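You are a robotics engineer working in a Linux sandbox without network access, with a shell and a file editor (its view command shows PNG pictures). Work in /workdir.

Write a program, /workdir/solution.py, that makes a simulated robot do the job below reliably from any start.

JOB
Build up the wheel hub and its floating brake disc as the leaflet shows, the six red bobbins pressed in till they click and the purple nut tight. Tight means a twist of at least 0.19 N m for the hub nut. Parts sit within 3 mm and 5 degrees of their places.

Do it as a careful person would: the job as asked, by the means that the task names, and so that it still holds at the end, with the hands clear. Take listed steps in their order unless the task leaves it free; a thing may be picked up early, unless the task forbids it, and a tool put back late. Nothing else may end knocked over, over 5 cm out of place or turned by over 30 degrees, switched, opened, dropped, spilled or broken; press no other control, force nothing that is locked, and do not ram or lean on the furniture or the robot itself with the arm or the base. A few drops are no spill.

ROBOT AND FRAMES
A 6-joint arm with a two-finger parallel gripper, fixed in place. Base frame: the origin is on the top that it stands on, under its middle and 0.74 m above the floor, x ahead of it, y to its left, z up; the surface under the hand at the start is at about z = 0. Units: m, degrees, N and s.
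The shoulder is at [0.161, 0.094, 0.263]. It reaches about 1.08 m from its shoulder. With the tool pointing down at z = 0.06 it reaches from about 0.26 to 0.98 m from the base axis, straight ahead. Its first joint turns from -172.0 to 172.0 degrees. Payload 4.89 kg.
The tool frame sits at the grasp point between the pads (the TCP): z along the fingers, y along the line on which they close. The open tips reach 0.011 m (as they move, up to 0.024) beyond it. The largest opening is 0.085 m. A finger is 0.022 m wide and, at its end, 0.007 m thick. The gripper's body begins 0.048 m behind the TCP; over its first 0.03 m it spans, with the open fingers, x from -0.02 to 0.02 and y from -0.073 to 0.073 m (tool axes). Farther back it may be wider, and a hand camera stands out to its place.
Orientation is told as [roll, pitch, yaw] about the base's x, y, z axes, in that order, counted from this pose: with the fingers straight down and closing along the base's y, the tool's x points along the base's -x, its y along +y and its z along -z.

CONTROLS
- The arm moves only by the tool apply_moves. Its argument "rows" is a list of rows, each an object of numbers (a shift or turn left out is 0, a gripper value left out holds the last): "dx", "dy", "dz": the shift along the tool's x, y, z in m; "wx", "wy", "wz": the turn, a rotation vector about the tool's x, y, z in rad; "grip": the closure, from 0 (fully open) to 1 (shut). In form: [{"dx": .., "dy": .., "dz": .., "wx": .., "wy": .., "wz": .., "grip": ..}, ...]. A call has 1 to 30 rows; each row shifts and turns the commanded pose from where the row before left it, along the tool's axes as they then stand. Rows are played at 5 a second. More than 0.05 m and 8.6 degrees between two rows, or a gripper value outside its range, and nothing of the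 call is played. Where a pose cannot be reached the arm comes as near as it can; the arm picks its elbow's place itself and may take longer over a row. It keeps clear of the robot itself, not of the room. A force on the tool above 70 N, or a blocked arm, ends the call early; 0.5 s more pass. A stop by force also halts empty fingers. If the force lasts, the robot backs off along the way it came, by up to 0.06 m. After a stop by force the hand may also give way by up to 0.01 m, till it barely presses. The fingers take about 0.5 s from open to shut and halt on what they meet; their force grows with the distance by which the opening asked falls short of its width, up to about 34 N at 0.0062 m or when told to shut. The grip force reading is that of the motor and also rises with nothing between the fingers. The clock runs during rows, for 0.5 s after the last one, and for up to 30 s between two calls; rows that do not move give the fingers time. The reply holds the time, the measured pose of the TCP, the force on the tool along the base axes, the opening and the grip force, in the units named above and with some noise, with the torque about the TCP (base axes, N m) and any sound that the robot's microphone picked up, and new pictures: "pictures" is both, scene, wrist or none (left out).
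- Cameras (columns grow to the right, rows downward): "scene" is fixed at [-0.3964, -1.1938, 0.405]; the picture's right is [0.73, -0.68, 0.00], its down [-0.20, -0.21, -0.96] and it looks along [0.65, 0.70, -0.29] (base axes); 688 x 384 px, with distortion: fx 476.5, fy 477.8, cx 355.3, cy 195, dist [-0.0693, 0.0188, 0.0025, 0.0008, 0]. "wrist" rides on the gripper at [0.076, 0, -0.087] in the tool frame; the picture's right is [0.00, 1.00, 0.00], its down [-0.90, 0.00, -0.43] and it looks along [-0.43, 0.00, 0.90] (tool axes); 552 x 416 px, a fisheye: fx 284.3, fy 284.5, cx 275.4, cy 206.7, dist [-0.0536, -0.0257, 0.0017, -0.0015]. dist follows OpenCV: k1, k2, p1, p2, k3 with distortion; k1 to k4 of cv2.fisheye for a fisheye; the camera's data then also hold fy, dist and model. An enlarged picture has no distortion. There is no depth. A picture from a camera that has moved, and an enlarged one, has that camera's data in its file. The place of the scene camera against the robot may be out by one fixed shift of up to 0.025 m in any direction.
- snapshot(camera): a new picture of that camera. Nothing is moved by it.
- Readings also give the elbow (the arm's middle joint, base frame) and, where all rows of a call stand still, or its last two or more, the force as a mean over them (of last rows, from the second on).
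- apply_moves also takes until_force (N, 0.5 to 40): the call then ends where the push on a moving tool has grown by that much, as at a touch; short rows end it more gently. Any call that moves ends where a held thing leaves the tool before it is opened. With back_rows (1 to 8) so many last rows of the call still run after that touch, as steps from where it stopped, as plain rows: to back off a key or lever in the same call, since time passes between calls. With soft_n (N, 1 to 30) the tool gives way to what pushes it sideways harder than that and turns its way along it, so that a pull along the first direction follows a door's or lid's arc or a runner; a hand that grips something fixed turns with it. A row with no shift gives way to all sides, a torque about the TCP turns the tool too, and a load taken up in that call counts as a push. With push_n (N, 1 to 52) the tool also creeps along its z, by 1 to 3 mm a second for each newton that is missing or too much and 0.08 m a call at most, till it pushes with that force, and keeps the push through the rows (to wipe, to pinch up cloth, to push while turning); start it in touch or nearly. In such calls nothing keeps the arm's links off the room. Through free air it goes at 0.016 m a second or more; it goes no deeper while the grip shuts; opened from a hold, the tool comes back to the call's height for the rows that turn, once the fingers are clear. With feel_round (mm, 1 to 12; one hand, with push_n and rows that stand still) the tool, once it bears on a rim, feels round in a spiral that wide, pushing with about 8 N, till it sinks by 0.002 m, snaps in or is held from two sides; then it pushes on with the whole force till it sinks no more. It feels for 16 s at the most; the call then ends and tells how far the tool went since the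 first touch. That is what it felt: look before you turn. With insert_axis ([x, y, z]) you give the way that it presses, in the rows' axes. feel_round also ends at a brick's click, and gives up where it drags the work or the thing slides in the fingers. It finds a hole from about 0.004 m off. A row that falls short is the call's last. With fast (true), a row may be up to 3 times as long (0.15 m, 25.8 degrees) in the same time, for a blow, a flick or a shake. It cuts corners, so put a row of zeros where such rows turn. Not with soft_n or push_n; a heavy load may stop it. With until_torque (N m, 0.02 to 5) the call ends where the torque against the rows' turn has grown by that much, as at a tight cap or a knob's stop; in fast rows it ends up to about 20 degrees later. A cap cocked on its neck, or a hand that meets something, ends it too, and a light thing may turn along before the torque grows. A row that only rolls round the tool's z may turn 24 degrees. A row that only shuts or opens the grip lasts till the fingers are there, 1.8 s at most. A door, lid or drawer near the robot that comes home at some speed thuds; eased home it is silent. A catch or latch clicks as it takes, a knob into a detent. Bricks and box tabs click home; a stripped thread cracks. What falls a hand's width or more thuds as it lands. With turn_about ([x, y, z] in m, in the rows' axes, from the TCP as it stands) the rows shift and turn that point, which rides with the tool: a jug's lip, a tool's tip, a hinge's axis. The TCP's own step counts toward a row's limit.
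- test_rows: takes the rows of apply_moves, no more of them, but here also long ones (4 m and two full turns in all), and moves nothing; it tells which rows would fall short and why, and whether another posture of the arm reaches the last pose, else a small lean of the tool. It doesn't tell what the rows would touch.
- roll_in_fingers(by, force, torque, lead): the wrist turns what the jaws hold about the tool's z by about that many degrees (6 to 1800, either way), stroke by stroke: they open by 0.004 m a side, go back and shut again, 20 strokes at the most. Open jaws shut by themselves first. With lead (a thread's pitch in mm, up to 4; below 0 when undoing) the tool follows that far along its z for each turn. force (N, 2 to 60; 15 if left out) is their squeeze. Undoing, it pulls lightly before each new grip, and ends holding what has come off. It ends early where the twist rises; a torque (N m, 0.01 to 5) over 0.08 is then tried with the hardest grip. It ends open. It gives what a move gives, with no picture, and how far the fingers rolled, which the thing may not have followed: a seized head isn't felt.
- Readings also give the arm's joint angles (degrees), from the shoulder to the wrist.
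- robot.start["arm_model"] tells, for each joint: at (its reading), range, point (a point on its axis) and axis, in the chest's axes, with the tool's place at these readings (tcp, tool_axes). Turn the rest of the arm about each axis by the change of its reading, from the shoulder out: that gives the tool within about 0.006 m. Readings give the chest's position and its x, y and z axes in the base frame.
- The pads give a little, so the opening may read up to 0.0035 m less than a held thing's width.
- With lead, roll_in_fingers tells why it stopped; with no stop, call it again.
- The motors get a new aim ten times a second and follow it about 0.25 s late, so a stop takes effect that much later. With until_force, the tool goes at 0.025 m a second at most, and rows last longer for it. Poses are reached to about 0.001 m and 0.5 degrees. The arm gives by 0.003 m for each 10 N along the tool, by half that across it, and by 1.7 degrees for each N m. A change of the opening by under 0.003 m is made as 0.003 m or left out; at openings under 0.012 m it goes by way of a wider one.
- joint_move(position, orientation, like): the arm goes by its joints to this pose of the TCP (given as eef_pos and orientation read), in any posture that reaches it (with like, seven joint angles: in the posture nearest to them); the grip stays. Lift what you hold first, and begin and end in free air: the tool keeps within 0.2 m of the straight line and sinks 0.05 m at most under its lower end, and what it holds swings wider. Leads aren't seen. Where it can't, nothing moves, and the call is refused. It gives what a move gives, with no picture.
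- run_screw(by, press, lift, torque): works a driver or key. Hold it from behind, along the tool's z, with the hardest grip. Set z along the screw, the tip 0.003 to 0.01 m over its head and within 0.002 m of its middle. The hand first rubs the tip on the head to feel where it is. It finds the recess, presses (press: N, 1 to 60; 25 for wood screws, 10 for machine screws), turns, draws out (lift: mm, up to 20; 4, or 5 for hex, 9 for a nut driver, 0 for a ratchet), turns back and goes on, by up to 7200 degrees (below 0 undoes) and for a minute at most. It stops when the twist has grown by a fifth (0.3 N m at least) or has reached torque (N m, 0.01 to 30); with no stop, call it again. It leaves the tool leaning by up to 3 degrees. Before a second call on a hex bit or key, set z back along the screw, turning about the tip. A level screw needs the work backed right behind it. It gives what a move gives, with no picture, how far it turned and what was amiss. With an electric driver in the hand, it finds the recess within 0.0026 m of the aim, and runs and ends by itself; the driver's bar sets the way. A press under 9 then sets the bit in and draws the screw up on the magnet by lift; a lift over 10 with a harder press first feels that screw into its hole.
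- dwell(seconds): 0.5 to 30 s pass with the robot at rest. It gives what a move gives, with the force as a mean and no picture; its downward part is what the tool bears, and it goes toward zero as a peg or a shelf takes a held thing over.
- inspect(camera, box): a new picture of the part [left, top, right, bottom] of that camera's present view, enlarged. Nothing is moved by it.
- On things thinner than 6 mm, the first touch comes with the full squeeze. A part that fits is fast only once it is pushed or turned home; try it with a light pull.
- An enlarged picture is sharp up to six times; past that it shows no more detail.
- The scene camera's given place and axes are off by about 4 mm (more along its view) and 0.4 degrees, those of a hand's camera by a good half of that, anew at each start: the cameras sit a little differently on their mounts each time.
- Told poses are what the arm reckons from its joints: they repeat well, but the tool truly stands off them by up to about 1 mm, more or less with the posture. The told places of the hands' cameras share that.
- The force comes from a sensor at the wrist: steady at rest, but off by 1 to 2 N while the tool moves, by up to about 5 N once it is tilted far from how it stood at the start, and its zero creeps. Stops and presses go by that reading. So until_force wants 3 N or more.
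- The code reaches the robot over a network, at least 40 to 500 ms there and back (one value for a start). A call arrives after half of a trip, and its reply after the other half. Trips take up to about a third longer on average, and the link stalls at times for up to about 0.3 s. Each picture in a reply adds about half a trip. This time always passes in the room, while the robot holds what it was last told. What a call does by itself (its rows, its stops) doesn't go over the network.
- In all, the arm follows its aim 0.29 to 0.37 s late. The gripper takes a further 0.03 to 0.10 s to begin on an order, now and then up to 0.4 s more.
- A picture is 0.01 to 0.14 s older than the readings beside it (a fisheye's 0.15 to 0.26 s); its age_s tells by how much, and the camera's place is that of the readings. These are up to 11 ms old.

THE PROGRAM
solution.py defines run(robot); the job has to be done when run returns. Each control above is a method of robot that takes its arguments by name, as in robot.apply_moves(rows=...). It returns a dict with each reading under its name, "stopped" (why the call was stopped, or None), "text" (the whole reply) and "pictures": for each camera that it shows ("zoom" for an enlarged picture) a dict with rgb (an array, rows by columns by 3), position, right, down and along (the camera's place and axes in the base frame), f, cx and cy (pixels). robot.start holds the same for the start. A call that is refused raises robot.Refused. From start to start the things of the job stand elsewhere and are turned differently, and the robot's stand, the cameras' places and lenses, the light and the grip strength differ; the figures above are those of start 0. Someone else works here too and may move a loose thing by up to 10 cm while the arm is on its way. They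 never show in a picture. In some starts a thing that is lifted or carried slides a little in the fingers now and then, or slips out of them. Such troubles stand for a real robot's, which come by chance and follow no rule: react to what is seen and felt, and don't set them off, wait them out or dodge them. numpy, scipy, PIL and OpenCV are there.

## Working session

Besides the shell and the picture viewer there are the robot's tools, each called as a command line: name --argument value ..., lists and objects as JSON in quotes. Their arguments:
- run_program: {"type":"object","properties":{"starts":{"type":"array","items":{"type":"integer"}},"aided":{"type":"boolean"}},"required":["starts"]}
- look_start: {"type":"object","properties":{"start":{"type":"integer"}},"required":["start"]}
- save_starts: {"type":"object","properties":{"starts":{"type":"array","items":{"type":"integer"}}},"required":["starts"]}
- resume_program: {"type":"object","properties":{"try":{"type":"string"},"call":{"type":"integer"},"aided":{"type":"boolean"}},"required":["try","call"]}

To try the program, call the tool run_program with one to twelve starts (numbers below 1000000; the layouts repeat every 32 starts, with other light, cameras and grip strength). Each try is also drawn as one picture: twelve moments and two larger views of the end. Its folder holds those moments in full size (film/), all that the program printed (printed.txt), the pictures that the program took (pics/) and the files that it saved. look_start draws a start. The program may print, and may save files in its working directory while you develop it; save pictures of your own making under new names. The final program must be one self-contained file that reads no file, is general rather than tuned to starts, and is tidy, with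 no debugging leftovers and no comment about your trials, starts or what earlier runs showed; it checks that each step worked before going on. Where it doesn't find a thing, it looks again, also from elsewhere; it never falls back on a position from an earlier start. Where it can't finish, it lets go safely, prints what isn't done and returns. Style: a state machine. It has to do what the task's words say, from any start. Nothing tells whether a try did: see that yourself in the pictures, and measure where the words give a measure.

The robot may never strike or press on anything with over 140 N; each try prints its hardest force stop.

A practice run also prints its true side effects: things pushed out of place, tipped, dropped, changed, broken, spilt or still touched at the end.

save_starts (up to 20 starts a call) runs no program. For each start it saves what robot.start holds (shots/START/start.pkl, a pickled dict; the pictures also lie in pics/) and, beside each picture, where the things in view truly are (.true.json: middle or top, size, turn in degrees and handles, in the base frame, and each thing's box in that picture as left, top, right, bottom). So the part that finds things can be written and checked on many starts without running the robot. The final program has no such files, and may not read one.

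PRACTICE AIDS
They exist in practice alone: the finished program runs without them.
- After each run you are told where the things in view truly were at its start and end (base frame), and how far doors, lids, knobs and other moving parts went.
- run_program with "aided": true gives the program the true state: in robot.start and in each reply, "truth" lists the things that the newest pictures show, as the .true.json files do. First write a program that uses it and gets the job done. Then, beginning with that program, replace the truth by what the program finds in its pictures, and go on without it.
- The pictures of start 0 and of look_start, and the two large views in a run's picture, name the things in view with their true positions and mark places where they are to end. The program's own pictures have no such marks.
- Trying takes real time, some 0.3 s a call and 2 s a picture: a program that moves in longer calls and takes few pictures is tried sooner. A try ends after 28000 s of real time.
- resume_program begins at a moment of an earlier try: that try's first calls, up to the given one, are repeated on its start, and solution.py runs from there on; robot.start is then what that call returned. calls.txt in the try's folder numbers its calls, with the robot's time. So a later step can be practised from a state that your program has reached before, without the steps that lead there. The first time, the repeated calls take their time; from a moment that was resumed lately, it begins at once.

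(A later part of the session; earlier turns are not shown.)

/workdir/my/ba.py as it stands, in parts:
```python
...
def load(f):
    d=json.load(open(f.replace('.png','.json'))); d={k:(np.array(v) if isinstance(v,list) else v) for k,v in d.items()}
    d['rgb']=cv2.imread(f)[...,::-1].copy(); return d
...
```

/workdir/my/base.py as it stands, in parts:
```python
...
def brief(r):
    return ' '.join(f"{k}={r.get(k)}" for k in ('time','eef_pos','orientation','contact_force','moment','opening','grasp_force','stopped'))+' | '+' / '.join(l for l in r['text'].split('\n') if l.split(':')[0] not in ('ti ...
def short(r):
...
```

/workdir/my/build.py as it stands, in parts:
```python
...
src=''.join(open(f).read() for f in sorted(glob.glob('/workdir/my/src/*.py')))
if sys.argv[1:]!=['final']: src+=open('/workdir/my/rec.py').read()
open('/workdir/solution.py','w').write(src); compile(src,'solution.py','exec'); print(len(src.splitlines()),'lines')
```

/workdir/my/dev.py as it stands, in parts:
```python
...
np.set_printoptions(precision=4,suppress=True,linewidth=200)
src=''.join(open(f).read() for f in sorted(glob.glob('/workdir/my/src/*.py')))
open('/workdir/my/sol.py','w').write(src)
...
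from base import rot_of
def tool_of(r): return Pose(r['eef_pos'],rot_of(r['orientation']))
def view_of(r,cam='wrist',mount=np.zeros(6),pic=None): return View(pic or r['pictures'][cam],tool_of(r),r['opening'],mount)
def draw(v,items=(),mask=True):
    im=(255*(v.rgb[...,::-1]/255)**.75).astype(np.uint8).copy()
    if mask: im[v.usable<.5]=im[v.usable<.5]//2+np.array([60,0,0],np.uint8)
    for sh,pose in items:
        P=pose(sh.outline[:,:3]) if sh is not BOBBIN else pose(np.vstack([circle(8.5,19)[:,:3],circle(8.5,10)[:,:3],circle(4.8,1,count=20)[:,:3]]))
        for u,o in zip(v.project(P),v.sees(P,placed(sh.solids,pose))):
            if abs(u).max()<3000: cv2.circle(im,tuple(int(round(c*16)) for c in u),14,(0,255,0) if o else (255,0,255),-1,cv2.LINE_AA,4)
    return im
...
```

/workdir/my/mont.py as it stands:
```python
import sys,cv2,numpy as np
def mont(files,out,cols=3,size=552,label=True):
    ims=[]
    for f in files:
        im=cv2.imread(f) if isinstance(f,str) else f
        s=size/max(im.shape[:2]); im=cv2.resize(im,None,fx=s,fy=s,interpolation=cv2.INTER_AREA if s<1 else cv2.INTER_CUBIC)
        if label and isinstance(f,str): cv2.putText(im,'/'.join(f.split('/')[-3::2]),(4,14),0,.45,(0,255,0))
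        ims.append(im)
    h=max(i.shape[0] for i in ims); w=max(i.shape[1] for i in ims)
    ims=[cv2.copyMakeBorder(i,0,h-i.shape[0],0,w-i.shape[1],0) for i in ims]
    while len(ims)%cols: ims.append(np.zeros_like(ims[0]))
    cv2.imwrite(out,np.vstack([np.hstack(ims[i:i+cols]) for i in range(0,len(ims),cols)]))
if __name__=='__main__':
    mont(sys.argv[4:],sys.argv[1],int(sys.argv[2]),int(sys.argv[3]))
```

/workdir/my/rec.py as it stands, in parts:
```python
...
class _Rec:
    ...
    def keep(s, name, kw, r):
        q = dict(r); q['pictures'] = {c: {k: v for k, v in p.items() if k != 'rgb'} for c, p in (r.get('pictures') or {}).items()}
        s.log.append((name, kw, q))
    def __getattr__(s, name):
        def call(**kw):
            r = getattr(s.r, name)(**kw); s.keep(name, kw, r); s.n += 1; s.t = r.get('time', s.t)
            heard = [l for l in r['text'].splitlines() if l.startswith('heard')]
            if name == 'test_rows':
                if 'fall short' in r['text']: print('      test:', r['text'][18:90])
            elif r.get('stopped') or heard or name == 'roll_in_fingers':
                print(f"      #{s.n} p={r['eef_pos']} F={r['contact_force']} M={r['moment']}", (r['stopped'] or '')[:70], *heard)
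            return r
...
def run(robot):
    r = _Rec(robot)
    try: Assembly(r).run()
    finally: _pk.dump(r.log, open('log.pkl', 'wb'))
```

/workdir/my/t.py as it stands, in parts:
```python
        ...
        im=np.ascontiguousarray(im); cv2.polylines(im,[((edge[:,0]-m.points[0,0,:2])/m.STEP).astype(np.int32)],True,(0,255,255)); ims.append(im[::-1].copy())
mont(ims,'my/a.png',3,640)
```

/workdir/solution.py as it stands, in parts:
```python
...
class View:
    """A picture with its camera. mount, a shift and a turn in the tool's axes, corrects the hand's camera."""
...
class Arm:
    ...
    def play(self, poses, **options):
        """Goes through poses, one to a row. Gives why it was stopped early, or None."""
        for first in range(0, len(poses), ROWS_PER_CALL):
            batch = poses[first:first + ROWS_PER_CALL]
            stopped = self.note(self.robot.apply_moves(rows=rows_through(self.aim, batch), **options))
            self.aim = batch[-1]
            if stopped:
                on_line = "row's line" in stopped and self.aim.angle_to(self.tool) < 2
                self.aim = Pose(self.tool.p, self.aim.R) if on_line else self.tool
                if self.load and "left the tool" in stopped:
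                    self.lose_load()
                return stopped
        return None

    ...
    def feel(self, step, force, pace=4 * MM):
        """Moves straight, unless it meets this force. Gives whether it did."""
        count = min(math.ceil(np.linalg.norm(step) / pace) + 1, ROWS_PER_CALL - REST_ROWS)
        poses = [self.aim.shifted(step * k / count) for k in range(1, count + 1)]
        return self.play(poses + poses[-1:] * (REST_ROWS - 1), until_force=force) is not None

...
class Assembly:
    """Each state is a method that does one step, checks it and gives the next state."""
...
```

run_program --starts '[1]'

```text
start 1: the program crashed; ended at 223 s after 105 calls; force stops 0; side effects: none; picture: runs/016_start1/film.png
truly, at the start (base frame, m): disc carrier middle [0.668, -0.133, 0.01], turned 29.0 degrees; floating brake disc middle [0.341, 0.106, 0.024], turned -45.0 degrees; toothed ring middle [0.708, -0.281, 0.005], turned 121.0 degrees; wheel bearing middle [0.879, -0.328, 0.005], turned -91.0 degrees; bearing spacer middle [0.893, -0.17, 0.008], turned -133.0 degrees; wheel bearing middle [0.781, -0.364, 0.005], turned -22.0 degrees; disc bobbin middle [0.422, -0.013, 0.01], turned -75.0 degrees; disc bobbin middle [0.533, -0.204, 0.01], turned -11.0 degrees; disc bobbin middle [0.456, -0.056, 0.018], turned -131.0 degrees; disc bobbin middle [0.572, -0.246, 0.01], turned 88.0 degrees; disc bobbin middle [0.501, -0.317, 0.01], turned 38.0 degrees; disc bobbin middle [0.762, -0.249, 0.01], turned -125.0 degrees; hub nut middle [0.665, -0.374, 0.006], turned -137.0 degrees; bobbin board middle [0.417, -0.163, 0.009], turned -45.0 degrees; disc rest middle [0.341, 0.106, 0.011], turned -53.0 degrees
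truly, at the end (base frame, m): disc carrier middle [0.668, -0.133, 0.01], turned 29.0 degrees; floating brake disc middle [0.341, 0.106, 0.024], turned -45.0 degrees; toothed ring middle [0.708, -0.281, 0.005], turned 121.0 degrees; wheel bearing middle [0.879, -0.328, 0.005], turned -91.0 degrees; bearing spacer middle [0.893, -0.17, 0.008], turned -133.0 degrees; wheel bearing middle [0.781, -0.364, 0.005], turned -22.0 degrees; disc bobbin middle [0.445, -0.018, 0.01], turned -158.0 degrees; disc bobbin middle [0.533, -0.204, 0.01], turned -11.0 degrees; disc bobbin middle [0.376, -0.282, 0.01], turned -127.0 degrees; disc bobbin middle [0.572, -0.246, 0.01], turned 88.0 degrees; disc bobbin middle [0.501, -0.317, 0.01], turned 38.0 degrees; disc bobbin middle [0.762, -0.249, 0.01], turned -125.0 degrees; hub nut middle [0.665, -0.374, 0.006], turned -137.0 degrees; disc rest middle [0.341, 0.106, 0.011], turned -53.0 degrees; bobbin board middle [0.417, -0.163, 0.009], turned -45.0 degrees; leaflet middle [0.706, 0.126, 0.133], turned -45.0 degrees
.0 disc rest (-13.2,245.5,0.0)y82.4t0.0
#48 91s examine bobbin
   recog bobb (456.4,-56.0,7.5)y0.0t0.0 d=[0.7, -1.3, 7.9] a=0.0 s=0.82
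#56 121s approach bobbin
   park lean 0 yaw 0 open 31 cost 6
   refit bobb (456.4,-56.2,7.5)y0.0t0.0 d=[0.0, -0.2, 0.0] a=0.0 s=0.92
#68 147s carry bobbin
   refit bobb (387.8,-284.3,22.0)y-0.1t9.0 d=[5.0, -0.1, -7.8] a=9.0 s=0.86
   refit bobb (382.8,-284.0,28.6)y-0.0t1.3 d=[-0.1, -0.0, -0.8] a=1.1 s=0.86
   refit bobb (382.7,-284.0,28.9)y0.0t0.2 d=[-0.2, -0.1, -0.6] a=0.0 s=0.85
#74 156s lower bobbin
   left at (382.7,-282.8,-1.7)y-0.0t0.2 goal (382.9,-283.3,-0.3)y0.0t0.0
#82 174s examine bobbin
   recog bobb (422.0,-12.5,-0.8)y0.0t0.0 d=[0.3, -1.9, -0.5] a=0.0 s=0.69
#90 195s approach bobbin
   park lean 0 yaw 75 open 31 cost 0
   refit bobb (422.2,-12.6,-0.8)y0.0t0.0 d=[0.2, -0.0, 0.0] a=0.0 s=0.80
      #105 p=[0.4217, -0.0133, 0.0702] F=[-0.3, -0.1, -0.2] M=[0.0, -0.04, -0.01] stopped in row 9: the held thing left the tool; the commanded pose is 
Hitch in pick: the bobbin slipped out of the fingers
#105 223s recover bobbin
#105 223s survey bobbin
   cpu 82s
#105 223s take_stock bobbin
Traceback (most recent call last):
  File "solution.py", line 1767, in run
    try: Assembly(r).run()
         ~~~~~~~~~~~~~~~^^
  File "solution.py", line 1345, in run
    state = state()
  File "solution.py", line 1737, in w
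    r = f(self)
  File "solution.py", line 1400, in take_stock
    for shape, pose in find_loose_parts(views, bench, Counter(LEAFLET_ORDER[len(bench.parts):])):
                       ~~~~~~~~~~~~~~~~^^^^^^^^^^^^^^^^^^^^^^^^^^^^^^^^^^^^^^^^^^^^^^^^^^^^^^^^^
  File "solution.py", line 819, in find_loose_parts
    low, middle, high = (TableMap(views, bench.hub.p, bench.level + z * MM, screens) for z in (10, 26, 52))
    ^^^^^^^^^^^^^^^^^
  File "solution.py", line 819, in <genexpr>
    low, middle, high = (TableMap(views, bench.hub.p, bench.level + z * MM, screens) for z in (10, 26, 52))
                         ~~~~~~~~^^^^^^^^^^^^^^^^^^^^^^^^^^^^^^^^^^^^^^^^^^^^^^^^^^^
  File "solution.py", line 742, in __init__
    self.hues, self.seen = (total / weights[..., None]).astype(np.float32), weights > 0.05
                                    ~~~~~~~^^^^^^^^^^^
TypeError: 'float' object is not subscriptable
```

```bash
cd /workdir; cat > my/replay.py <<'E'
"""replay.py RUN [src]: feeds a try's replies to its own solution.py (or to the present source); keeps every fit in FITS."""
from dev import *
import io,contextlib,os
class End(Exception): pass
def load_log(run):
    log=pickle.load(open(f'/workdir/runs/{run}/log.pkl','rb'))
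    files=sorted(glob.glob(f'/workdir/runs/{run}/pics/*.png'),key=lambda f:(int(os.path.basename(f).split('_')[0]),f))
    it=iter(files)
    for n,(name,kw,r) in enumerate(log):
        for c in sorted(r['pictures']):
            f=next(it); assert f.endswith(c+'.png'),(f,c,n); r['pictures'][c]['file']=f
    return log
def with_rgb(r):
    for p in r['pictures'].values():
        if 'rgb' not in p: p['rgb']=cv2.imread(p['file'])[...,::-1].copy()
    return r
class Replay:
    class Refused(Exception): pass
    def __init__(s,log,upto): s.log,s.n,s.upto=log,0,upto; s.start=with_rgb(log[0][2])
    def __getattr__(s,name):
        def call(**kw):
            s.n+=1
            if s.n>=len(s.log) or s.n>s.upto: raise End('end')
            if s.log[s.n][0]!=name: raise End(f'out of step at {s.n}: {name} vs {s.log[s.n][0]}')
            return with_rgb(s.log[s.n][2])
        return call
def replay(run,upto=10**6,present=False,quiet=True):
    src=''.join(open(f).read() for f in sorted(glob.glob('/workdir/my/src/*.py')))+open('/workdir/my/rec.py').read() if present else open(f'/workdir/runs/{run}/solution.py').read()
    m=types.ModuleType('rp'); sys.modules['rp']=m; exec(compile(src,'rp.py','exec'),m.__dict__)
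    m.FITS=[]; rec=m._Rec(Replay(load_log(run),upto)); m._HOOK=lambda *a:m.FITS.append((rec.n,)+a)
    m.A=m.Assembly(rec)
    with contextlib.redirect_stdout(io.StringIO() if quiet else sys.stdout):
        try: m.A.run()
        except End as e: print(e,file=sys.stderr)
    return m
def views_at(run,ns,mount=None):
    """the pictures of these calls as views of the present source"""
    log=load_log(run); out=[]
    if mount is None:
        t=re.search(r'mount \[(.*?)\] \[(.*?)\]',open(f'/workdir/runs/{run}/printed.txt').read()); mount=np.r_[np.array(t[1].split(),float)/1000,np.radians(np.array(t[2].split(),float))]
    for n in ns:
        r=[x[2] for x in log[:n+1] if 'eef_pos' in x[2] and x[0]=='apply_moves' or x[0] in('start','roll_in_fingers')][-1]
        out.append(View(list(with_rgb(log[n][2])['pictures'].values())[-1],tool_of(r),r['opening'],mount))
    return out
def pics(run): return [(n,os.path.basename(p['file'])) for n,(a,k,r) in enumerate(load_log(run)) for p in r['pictures'].values()]
def calls(run,a,b):
    for n,(name,kw,r) in enumerate(load_log(run)):
        if a<=n<=b:
            if name=='apply_moves':
                rows=kw['rows']; s=sum(np.array([x.get(k,0) for k in('dx','dy','dz')]) for x in rows)*1000
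                print(n,len(rows),s.round(1),rows[0].get('grip',''),kw.get('until_force',''),r['eef_pos'],r['orientation'],r['contact_force'],r['opening'],r['grasp_force'],(r['stopped'] or '')[:40])
            else: print(n,name)
def overlay(m,fits,out='my/a.png',cols=4,size=400):
    ims=[]
    for n,name,views,shape,pose,r,a,k in fits:
        sh=getattr(sol,[x for x in dir(sol) if isinstance(getattr(sol,x),Shape) and getattr(sol,x).name==shape.name][0])
        for v in views:
            im=draw(v,[(sh,r[0])]); cv2.putText(im,f'#{n} {name} {r[1]:.2f}',(6,22),0,.7,(255,255,255),2); ims.append(im)
    mont(ims,out,cols,size)
E
cat > my/t2.py <<'E'
from replay import *
m=replay('016_start1',upto=105)
overlay(m,[f for f in m.FITS if f[0] in (56,69,72,90) or f[0]>90 or 56<f[0]<69][:8])
print([f[0] for f in m.FITS]); calls('016_start1',56,106)
E
python3 my/t2.py
```

```text
Traceback (most recent call last):
  File "/workdir/my/t2.py", line 2, in <module>
    m=replay('016_start1',upto=105)
  File "/workdir/my/replay.py", line 33, in replay
    try: m.A.run()
         ~~~~~~~^^
  File "rp.py", line 1345, in run
  File "rp.py", line 1737, in w
  File "rp.py", line 1400, in take_stock
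  File "rp.py", line 819, in find_loose_parts
  File "rp.py", line 819, in <genexpr>
  File "rp.py", line 742, in __init__
TypeError: 'float' object is not subscriptable
```

View /workdir/my/a.png

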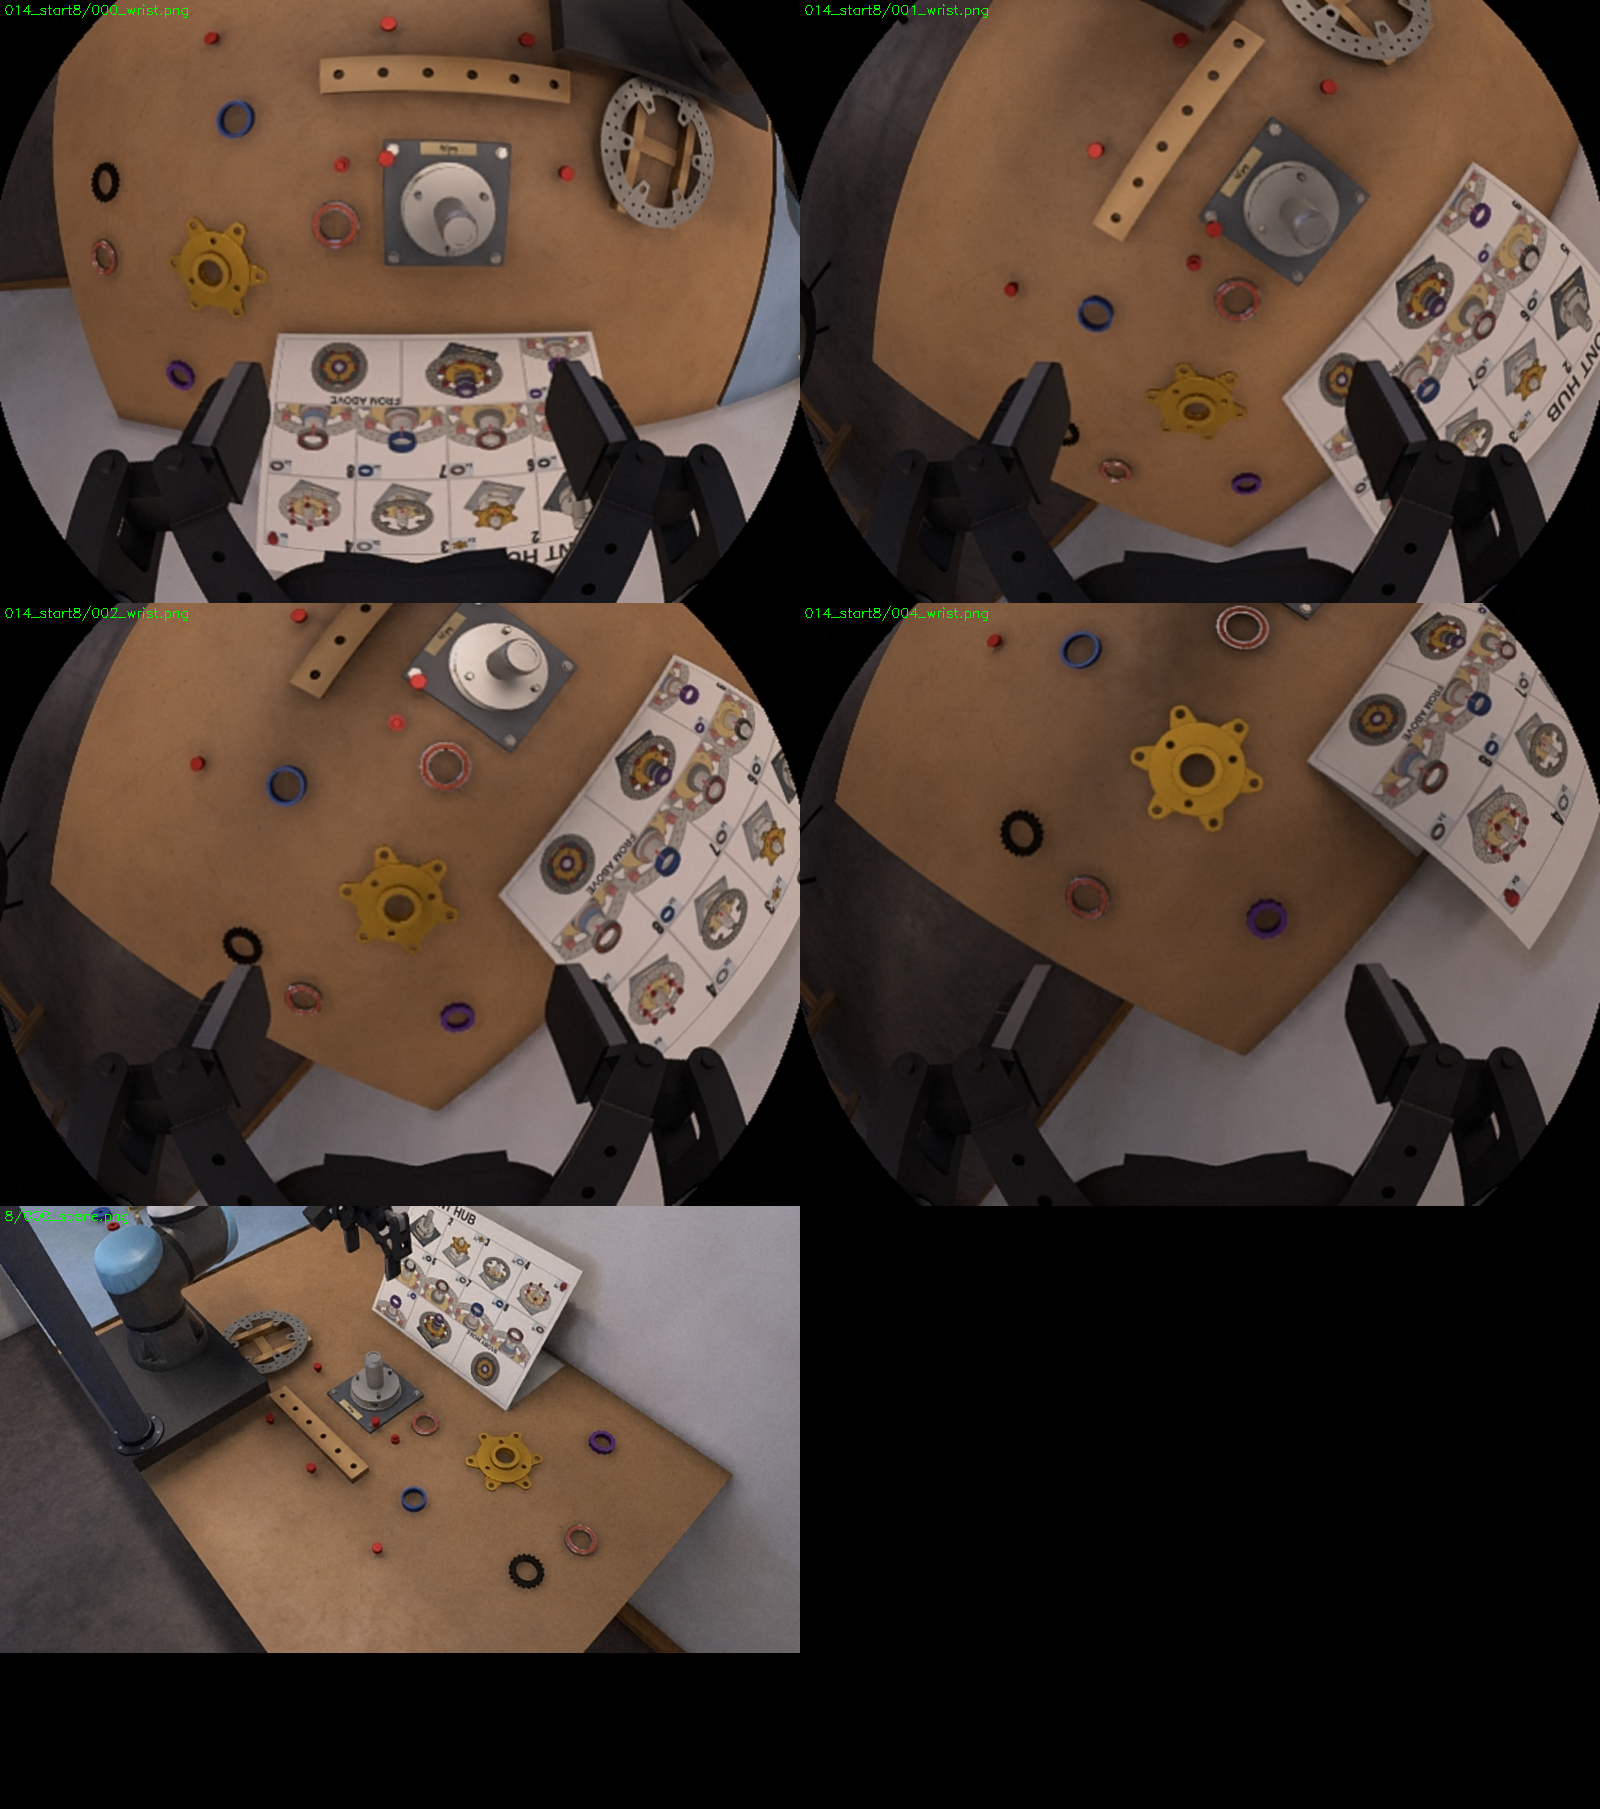

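```bash
cd /workdir && wc -l my/src/*.py && cat my/src/a_geometry.py my/src/b_shapes.py my/src/c_robot.py
```

```text
  116 my/src/a_geometry.py
  182 my/src/b_shapes.py
  102 my/src/c_robot.py
  305 my/src/d_vision.py
  138 my/src/e_find.py
  349 my/src/g_plan.py
  120 my/src/h_arm.py
  394 my/src/i_assembly.py
 1706 total
"""Builds up a front wheel hub with a floating brake disc, in the order that its leaflet gives.

The program is a state machine (class Assembly). It rests on three layers: finding things in
pictures, planning round what has been found, and guarded motion. Units are m, N and degrees.
"""
import heapq
import itertools
import math
from collections import Counter
from dataclasses import dataclass, field
from functools import cached_property, lru_cache

import cv2
import numpy as np
from scipy.optimize import least_squares
from scipy.spatial.transform import Rotation

# ---------------------------------------------------------------------------------------------
# Poses
# ---------------------------------------------------------------------------------------------

MM = 0.001
X, Y, Z = np.eye(3)
FINGERS_DOWN = np.diag([-1.0, 1.0, -1.0])


def unit(v):
    return v / np.maximum(np.linalg.norm(v, axis=-1, keepdims=True), 1e-12)


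def turn(axis, degrees):
    return cv2.Rodrigues(np.asarray(axis, float) * np.radians(degrees))[0]


def heading(v):
    return np.degrees(np.arctan2(v[1], v[0]))


def bearing_to(degrees):
    """The level unit vector with this heading."""
    return np.array([np.cos(np.radians(degrees)), np.sin(np.radians(degrees)), 0.0])


def wrap(degrees, period=360.0):
    return (degrees + period / 2) % period - period / 2


def angle_between(a, b):
    return np.degrees(np.arccos(np.clip(unit(a) @ unit(b), -1, 1)))


def swing(a, b):
    """The shortest rotation that takes direction a to direction b."""
    axis = np.cross(a, b)
    return turn(unit(axis) if np.linalg.norm(axis) > 1e-9 else X, angle_between(a, b))


def level_distance(a, b):
    return float(np.hypot(a[0] - b[0], a[1] - b[1]))


def tool_axes(yaw, lean=0.0):
    """Fingers down, turned by yaw and leaning about their closing line (camera up if lean > 0)."""
    return turn(Z, yaw) @ turn(Y, lean) @ FINGERS_DOWN


class Pose:
    """A place p and axes R. a @ b chains two poses; pose(points) carries points out of the frame."""

    def __init__(self, p=(0, 0, 0), R=np.eye(3)):
        self.p, self.R = np.array(p, float), R

    def __matmul__(self, other):
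        return Pose(self(other.p), self.R @ other.R)

    def __call__(self, points):
        return np.asarray(points) @ self.R.T + self.p

    def inverse(self):
        return Pose(-self.p @ self.R, self.R.T)

    def shifted(self, step):
        return Pose(self.p + step, self.R)

    def spun(self, degrees):
        return Pose(self.p, self.R @ turn(Z, degrees))

    def rotation_to(self, other):
        return Rotation.from_matrix(self.R.T @ other.R).as_rotvec()

    def angle_to(self, other):
        return np.degrees(np.linalg.norm(self.rotation_to(other)))

    def distance_to(self, other):
        return float(np.linalg.norm(other.p - self.p))

    def toward(self, other, share):
        return Pose(self.p + share * (other.p - self.p), self.R @ cv2.Rodrigues(share * self.rotation_to(other))[0])

    @property
    def axis(self):
        return self.R[:, 2]

    @property
    def tilt(self):
        return angle_between(self.axis, Z)

    @property
    def yaw(self):
        return heading(self.R[:, 1]) - 90


def flat_pose(p, yaw=0.0):
    return Pose(p, turn(Z, yaw))


# ---------------------------------------------------------------------------------------------
# Shapes: solids to keep clear of, and outlines to fit to pictures (sizes given in mm)
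# ---------------------------------------------------------------------------------------------


class Solid:
    """A box, or a tube round the z axis, in the frame of its pose."""

    def __init__(self, low, high, bore=None, pose=Pose()):
        self.low, self.high, self.bore, self.pose = low, high, bore, pose
        self.middle, self.half = (low + high) / 2, (high - low) / 2
        self.centre = pose(self.middle)
        self.reach = np.linalg.norm(self.half if bore is None else self.half[1:])

    def at(self, pose):
        return Solid(self.low, self.high, self.bore, pose @ self.pose)

    def distance(self, points):
        """How far points lie outside of it; negative inside."""
        q = (points - self.centre) @ self.pose.R
        if self.bore is None:
            d = np.abs(q) - self.half
        else:
            r = np.hypot(q[..., 0], q[..., 1])
            radial = np.maximum(r - self.half[0], self.bore - r) if self.bore else r - self.half[0]
            d = np.stack([radial, np.abs(q[..., 2]) - self.half[2]], -1)
        return np.sqrt((np.maximum(d, 0) ** 2).sum(-1)) + np.minimum(d.max(-1), 0)

    def skin(self, step):
        """Points on its surface, about step apart."""
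        def spread(a, b):
            return np.linspace(a, b, max(2, int(np.ceil((b - a) / step)) + 1))

        if self.bore is None:
            grid = np.array(list(itertools.product(*map(spread, self.low, self.high))))
            return self.pose(grid[(np.isclose(grid, self.low) | np.isclose(grid, self.high)).any(1)])
        rings = []
        for r, z in itertools.product(spread(self.bore, self.half[0]), spread(self.low[2], self.high[2])):
            if r in (self.bore, self.half[0]) or z in (self.low[2], self.high[2]):
                a = spread(0, 2 * np.pi * r)[:-1] / max(r, 1e-9)
                rings.append(np.c_[r * np.cos(a), r * np.sin(a), 0 * a + z] + self.middle * [1, 1, 0])
        return self.pose(np.vstack(rings))


def box(x, y, z, pose=Pose()):
    low, high = np.array([x, y, z], float).T * MM
    return Solid(low, high, pose=pose)


def tube(bore, radius, z, centre=(0, 0)):
    x, y = centre[:2]
    return Solid(np.array([x - radius, y - radius, z[0]]) * MM, np.array([x + radius, y + radius, z[1]]) * MM, bore * MM)


def spokes(x, y, z):
    return [box(x, y, z, flat_pose(0 * Z, a)) for a in range(0, 360, 60)]


def placed(solids, pose):
    return [solid.at(pose) for solid in solids]


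def distance_to_any(solids, points, enough=0.03):
    """How far each point lies from the nearest solid, up to a distance that is enough."""
    low, high = points.reshape(-1, 3).min(0), points.reshape(-1, 3).max(0)
    middle, reach = (low + high) / 2, math.dist(low, high) / 2 + enough
    gaps = np.full(points.shape[:-1], enough)
    for solid in solids:
        if math.dist(solid.centre, middle) < solid.reach + reach and solid.distance(middle) < reach:
            gaps = np.minimum(gaps, solid.distance(points))
    return gaps


# An outline is an array with one row per edge point: its place, then the edge's direction there.

def circle(radius, z, centre=(0, 0), count=40, arc=(0, 360)):
    a = np.radians(np.linspace(*arc, count, endpoint=False))
    points = np.c_[centre[0] + radius * np.cos(a), centre[1] + radius * np.sin(a), 0 * a + z]
    return np.c_[points * MM, -np.sin(a), np.cos(a), 0 * a]


def polyline(corners, count):
    corners = np.array(corners, float) * MM
    share = (np.arange(count)[:, None] + 1) / (count + 1)
    return np.vstack([np.c_[a + share * (b - a), np.tile(unit(b - a), (count, 1))]
                      for a, b in zip(corners, corners[1:])])


def rectangle(x, y, z, count):
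    return polyline([(x[i], y[j], z) for i, j in ((0, 0), (1, 0), (1, 1), (0, 1), (0, 0))], count)


def repeated(outline, times):
    return np.vstack([moved_outline(outline, flat_pose(0 * Z, 360 * k / times)) for k in range(times)])


def moved_outline(outline, pose):
    return np.c_[pose(outline[:, :3]), outline[:, 3:] @ pose.R.T]


def teeth(count, root, tip, z):
    corners = [(-0.14, tip), (0.14, tip), (0.36, root), (0.64, root), (0.86, tip)]
    return repeated(polyline([bearing_to(a * 360 / count) * r + Z * z for a, r in corners], 1), count)


@dataclass(eq=False)
class Shape:
    """A kind of thing, with its origin in the middle of its underside."""
    name: str
    solids: list
    round_edges: np.ndarray = None      # edges that look the same however the thing is turned
    other_edges: np.ndarray = None
    period: float = 0                   # the turn that takes it into itself; 0 if it is round
    width: float = 0                    # across the place where the fingers take it
    tip_level: float = 0                # how far down the fingertips go there

    @cached_property
    def outline(self):
        return np.vstack([e for e in (self.round_edges, self.other_edges) if e is not None])

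    @cached_property
    def radius(self):
        return max(np.abs([*s.low[:2], *s.high[:2]]).max() for s in self.solids)

    @cached_property
    def height(self):
        return max(s.high[2] for s in self.solids)

    @cached_property
    def skin(self):
        return np.vstack([s.skin(min(self.radius / 3, 9 * MM)) for s in self.solids])


def ring_shape(name, bore, radius, height, rims, other_edges=None, period=0):
    edges = np.vstack([circle(r, z) for r, z in rims + [(bore, 0.3)]])
    return Shape(name, [tube(bore, radius, (0, height))], edges, other_edges, period, 2 * radius * MM, height / 4 * MM)


HOLE_CIRCLE = 63 * MM
CARRIER = Shape(
    "carrier", [tube(17.8, 27, (0, 19)), tube(26, 51.5, (0, 9))] + spokes((50, 72.5), (-10.5, 10.5), (0, 5)),
    np.vstack([circle(26.2, 19), circle(18.5, 19), circle(51, 9, count=60)]),
    np.vstack([repeated(circle(5.2, 5, (63, 0), 14), 6), repeated(circle(4.5, 9, (0, 39), 20), 3)]),
    period=120, width=54 * MM, tip_level=11 * MM)
DISC = Shape(
    "brake disc", [tube(74, 100, (0, 4))] + spokes((52, 75), (-10, 10), (0, 4)),
    circle(100, 4, count=90),
    repeated(np.vstack([circle(5.15, 4, (63, 0), 12), circle(74, 4, count=6, arc=(15, 51)),
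                        polyline([(73, -12.3, 4), (52, -7, 4), (52, 7, 4), (73, 12.3, 4)], 3)]), 6),
    period=60, width=26 * MM, tip_level=-11.5 * MM)
BOBBIN = Shape("bobbin", [tube(0, 8.5, (10, 20)), tube(0, 4.8, (0, 10))], width=17 * MM, tip_level=12 * MM)
BOBBIN_HEAD = np.array([0, 0, 15 * MM])
BOBBIN_RIMS = [np.vstack([circle(r, z) for r, z in rims])[:, :3] for rims in
               ([(8.5, 10), (8.5, 19.2), (7.7, 20)], [(4, 0), (4.8, 0.8), (4.8, 10)])]
TOOTHED_RING = ring_shape("toothed ring", 17.8, 29, 9, [(17.8, 9)], teeth(20, 26, 29, 9), period=18)
BEARING = ring_shape("bearing", 17.8, 27.5, 10, [(20.3, 9.4), (24.8, 9.4), (17.8, 9.6), (27.4, 9.6)])
SPACER = ring_shape("spacer", 17.8, 22, 15, [(17.8, 14.4), (21.9, 14.4)])
NUT = ring_shape("nut", 16.55, 25, 12, [(16.55, 12)], teeth(12, 23.5, 25, 12), period=30)

HOLE = Shape("hole", [], circle(5.15, 0))

# The hub jig's x axis points away from its label, toward the leaflet.
SPINDLE_TOP = 110.5 * MM
STUDS = Shape("studs", [tube(0, 4, (36, 48.5), 39 * bearing_to(a)) for a in (0, 120, 240)], None,
              repeated(circle(2.5, 48.5, (39, 0), 10), 3), period=120)
HUB = Shape(
    "hub jig",
    [tube(0, 17.5, (36, 110.5)), tube(0, 48, (0, 36)), tube(0, 53, (0, 16)), box((-75, 70), (-70, 70), (0, 8))]
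    + [tube(0, 7, (8, 15), corner) for corner in itertools.product((-62, 58), (-58, 58))],
    np.vstack([circle(48, 36, count=70), circle(11, 110.5)]),
    np.vstack([rectangle((-75, 70), (-70, 70), 8, 20), rectangle((-72.5, -59.5), (-30, 30), 8.2, 8)]))
WALL = box((360, 500), (-1200, 1200), (0, 1500))
BOARD = Shape("bobbin board", [box((-20, 20), (-135, 135), (0, 18))], None, rectangle((-20, 20), (-135, 135), 18, 20))
DISC_REST = Shape("disc rest", [box((-53, -37), (-95, 95), (0, 22)), box((37, 53), (-95, 95), (0, 22)),
                                box((-37, 37), (-10, 10), (0, 14))], None,
                  repeated(rectangle((37, 53), (-95, 95), 22, 24), 2), period=180)
# The leaflet's origin is the middle of its lower edge.
LEAFLET = Shape("leaflet", [box((0, 45), (-210, 210), (0, 306), Pose(R=turn(Y, 30))), box((60, 195), (-210, 210), (0, 110)),
                            box((120, 170), (-210, 210), (0, 230))], None,
                polyline([(153, -210, 265), (0, -210, 0), (0, 210, 0), (153, 210, 265), (153, -210, 265)], 30))


# ---------------------------------------------------------------------------------------------
# The robot's own body
# ---------------------------------------------------------------------------------------------

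BASE_AXIS = np.array([0.060, 0.0, 0.263])
UPPER_ARM, FOREARM, WRIST_OFFSET, WRIST_LINK, TOOL_LENGTH = 0.425, 0.392, 0.134, 0.100, 0.242
POST = np.array([-0.082, -0.173, 0.0])
STAND = [box((-130, 152), (-217, 130), (55, 97)), tube(0, 105, (0, 60)), tube(0, 85, (90, 350), BASE_AXIS / MM),
         tube(0, 42, (90, 1200), POST / MM)]
CAMERA_PLACE, CAMERA_SLANT = np.array([0.076, 0.0, -0.087]), 25.5
WIDE_OPEN = 0.085
PAD_HALF_WIDTH = 11 * MM


def closure(opening):
    """The gripper value that gives this opening."""
    return float(np.interp(opening / MM, [0, 8.3, 17, 25, 30, 42, 54, 64, 72, 85], [1, .9, .8, .7, .65, .5, .36, .25, .15, 0]))


def tip_reach(opening):
    """How far the fingertips reach beyond the TCP at this opening."""
    return np.interp(opening / MM, [0, 25, 44, 54, 65, 75, 85], [24, 23.8, 22, 20.3, 18, 15, 11]) * MM


@lru_cache(None)
def hand_solids(opening_mm):
    """The fingertips and the rest of the hand, in the tool's frame."""
    w, t = opening_mm / 2, tip_reach(opening_mm * MM) / MM
    tip = [box((-11, 11), (w, w + 7), (t - 37.5, t)), box((-7.5, 7.5), (w + 7, w + 13.5), (t - 40, t - 6.5))]
    links = [box((-19.5, 19.5), (w + 5, w + 16), (t - 56, t - 38)), box((-14, 14), (w + 16, w + 32), (t - 56, t - 38)),
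             box((-19.5, 19.5), (min(w + 5, 30), w / 2 + 48), (-66, t - 56)), box((-14, 14), (30, 70), (-92, -66))]
    other_side = flat_pose(0 * Z, 180)
    body = [box((-20, 20), (-36, 36), (-80, -48)), tube(0, 38, (-200, -80)), box((-53, -31), (-17, 17), (-118, -82)),
            box((60, 96), (-17, 17), (-116, -80)), box((30, 70), (-15, 15), (-135, -105))]
    return tip + placed(tip, other_side), links + placed(links, other_side) + body


@lru_cache(None)
def hand_skin(opening_mm):
    """Points on the fingertips, points on the rest of the hand, and the extra room that those get."""
    tips, rest = hand_solids(opening_mm)
    fine, coarse = np.vstack([s.skin(5.5 * MM) for s in tips]), np.vstack([s.skin(16 * MM) for s in rest])
    return fine, coarse, np.where(coarse[:, 2] > -0.07, 1 * MM, 5 * MM)


@dataclass
class Posture:
    """What a tool pose asks of the arm."""
    strain: float           # 0 where the arm is at ease, 1 and more where it cannot go
    yaw: float              # the tool's yaw, counted on through the last joint's range
    balls: np.ndarray       # the arm's links, as rows of x, y, z and radius


def posture(tool):
    """Closed-form inverse kinematics with the elbow up."""
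    wrist = tool.p - TOOL_LENGTH * tool.axis
    out = level_distance(wrist, BASE_AXIS)
    if out < WRIST_OFFSET + 0.02:
        return Posture(9, 0, np.array([[*wrist, 0.062]]))
    swivel = heading(wrist - BASE_AXIS) - np.degrees(np.arcsin(WRIST_OFFSET / out))
    ahead, side = bearing_to(swivel), bearing_to(swivel + 90)
    back = unit(np.cross(side, tool.axis))
    knuckle = wrist + WRIST_LINK * back - WRIST_OFFSET * side
    x, z = (knuckle - BASE_AXIS) @ ahead, knuckle[2] - BASE_AXIS[2]
    cosine = (x * x + z * z - UPPER_ARM ** 2 - FOREARM ** 2) / (2 * UPPER_ARM * FOREARM)
    bend = np.arccos(np.clip(cosine, -1, 1))
    shoulder = np.arctan2(x, z) - np.arctan2(FOREARM * np.sin(bend), UPPER_ARM + FOREARM * np.cos(bend))
    pitch = wrap(np.degrees(shoulder + bend + np.arctan2(-back[2], -back @ ahead)) - 100) + 100
    roll = np.degrees(np.arctan2(-back @ tool.R[:, 1], back @ tool.R[:, 0]))
    elbow = BASE_AXIS + UPPER_ARM * (np.sin(shoulder) * ahead + np.cos(shoulder) * Z)
    forearm = np.linspace(elbow, knuckle, 9)
    from_post = np.hypot(*(forearm - POST)[:, :2].T).min()
    strain = max(0, (cosine - 0.8) / 0.17, (np.degrees(bend) - 142) / 15.5, (abs(roll) - 145) / 25, (abs(swivel) - 145) / 20,
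                 (abs(pitch - 103) - 140) / 20, (abs(angle_between(side, tool.axis) - 90) - 45) / 25,
                 (0.12 - from_post) / 0.035)
    balls = np.vstack([np.c_[forearm[3:], np.full(6, 0.05)], np.c_[np.linspace(knuckle, wrist + WRIST_LINK * back, 3), np.full(3, 0.062)],
                       [[*wrist, 0.062], [*(wrist + 0.05 * tool.axis), 0.05]]])
    return Posture(strain, swivel - roll + wrap(tool.yaw - swivel + roll), balls)


def glide(start, end, shares):
    """Poses on the way between two tool poses, turning the way that the last joint allows."""
    spin = posture(end).yaw - posture(start).yaw
    unspun = Pose(end.p, turn(Z, -spin) @ end.R)
    poses = [start.toward(unspun, share) for share in shares]
    return [Pose(pose.p, turn(Z, spin * share) @ pose.R) for pose, share in zip(poses, shares)]


def steps_between(start, end, shift, degrees):
    """How many steps of at most this shift and turn lead from one tool pose to another."""
    angle = abs(posture(end).yaw - posture(start).yaw) + angle_between(start.axis, end.axis)
    return max(1, math.ceil(max(start.distance_to(end) / shift, angle / degrees)))


def traced(path, shift, degrees):
    """The poses along a path of tool poses, in steps of at most this shift and turn."""
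    poses = [path[0]]
    for start, end in zip(path, path[1:]):
        poses += glide(start, end, np.linspace(0, 1, 1 + steps_between(start, end, shift, degrees))[1:])
    return poses
```

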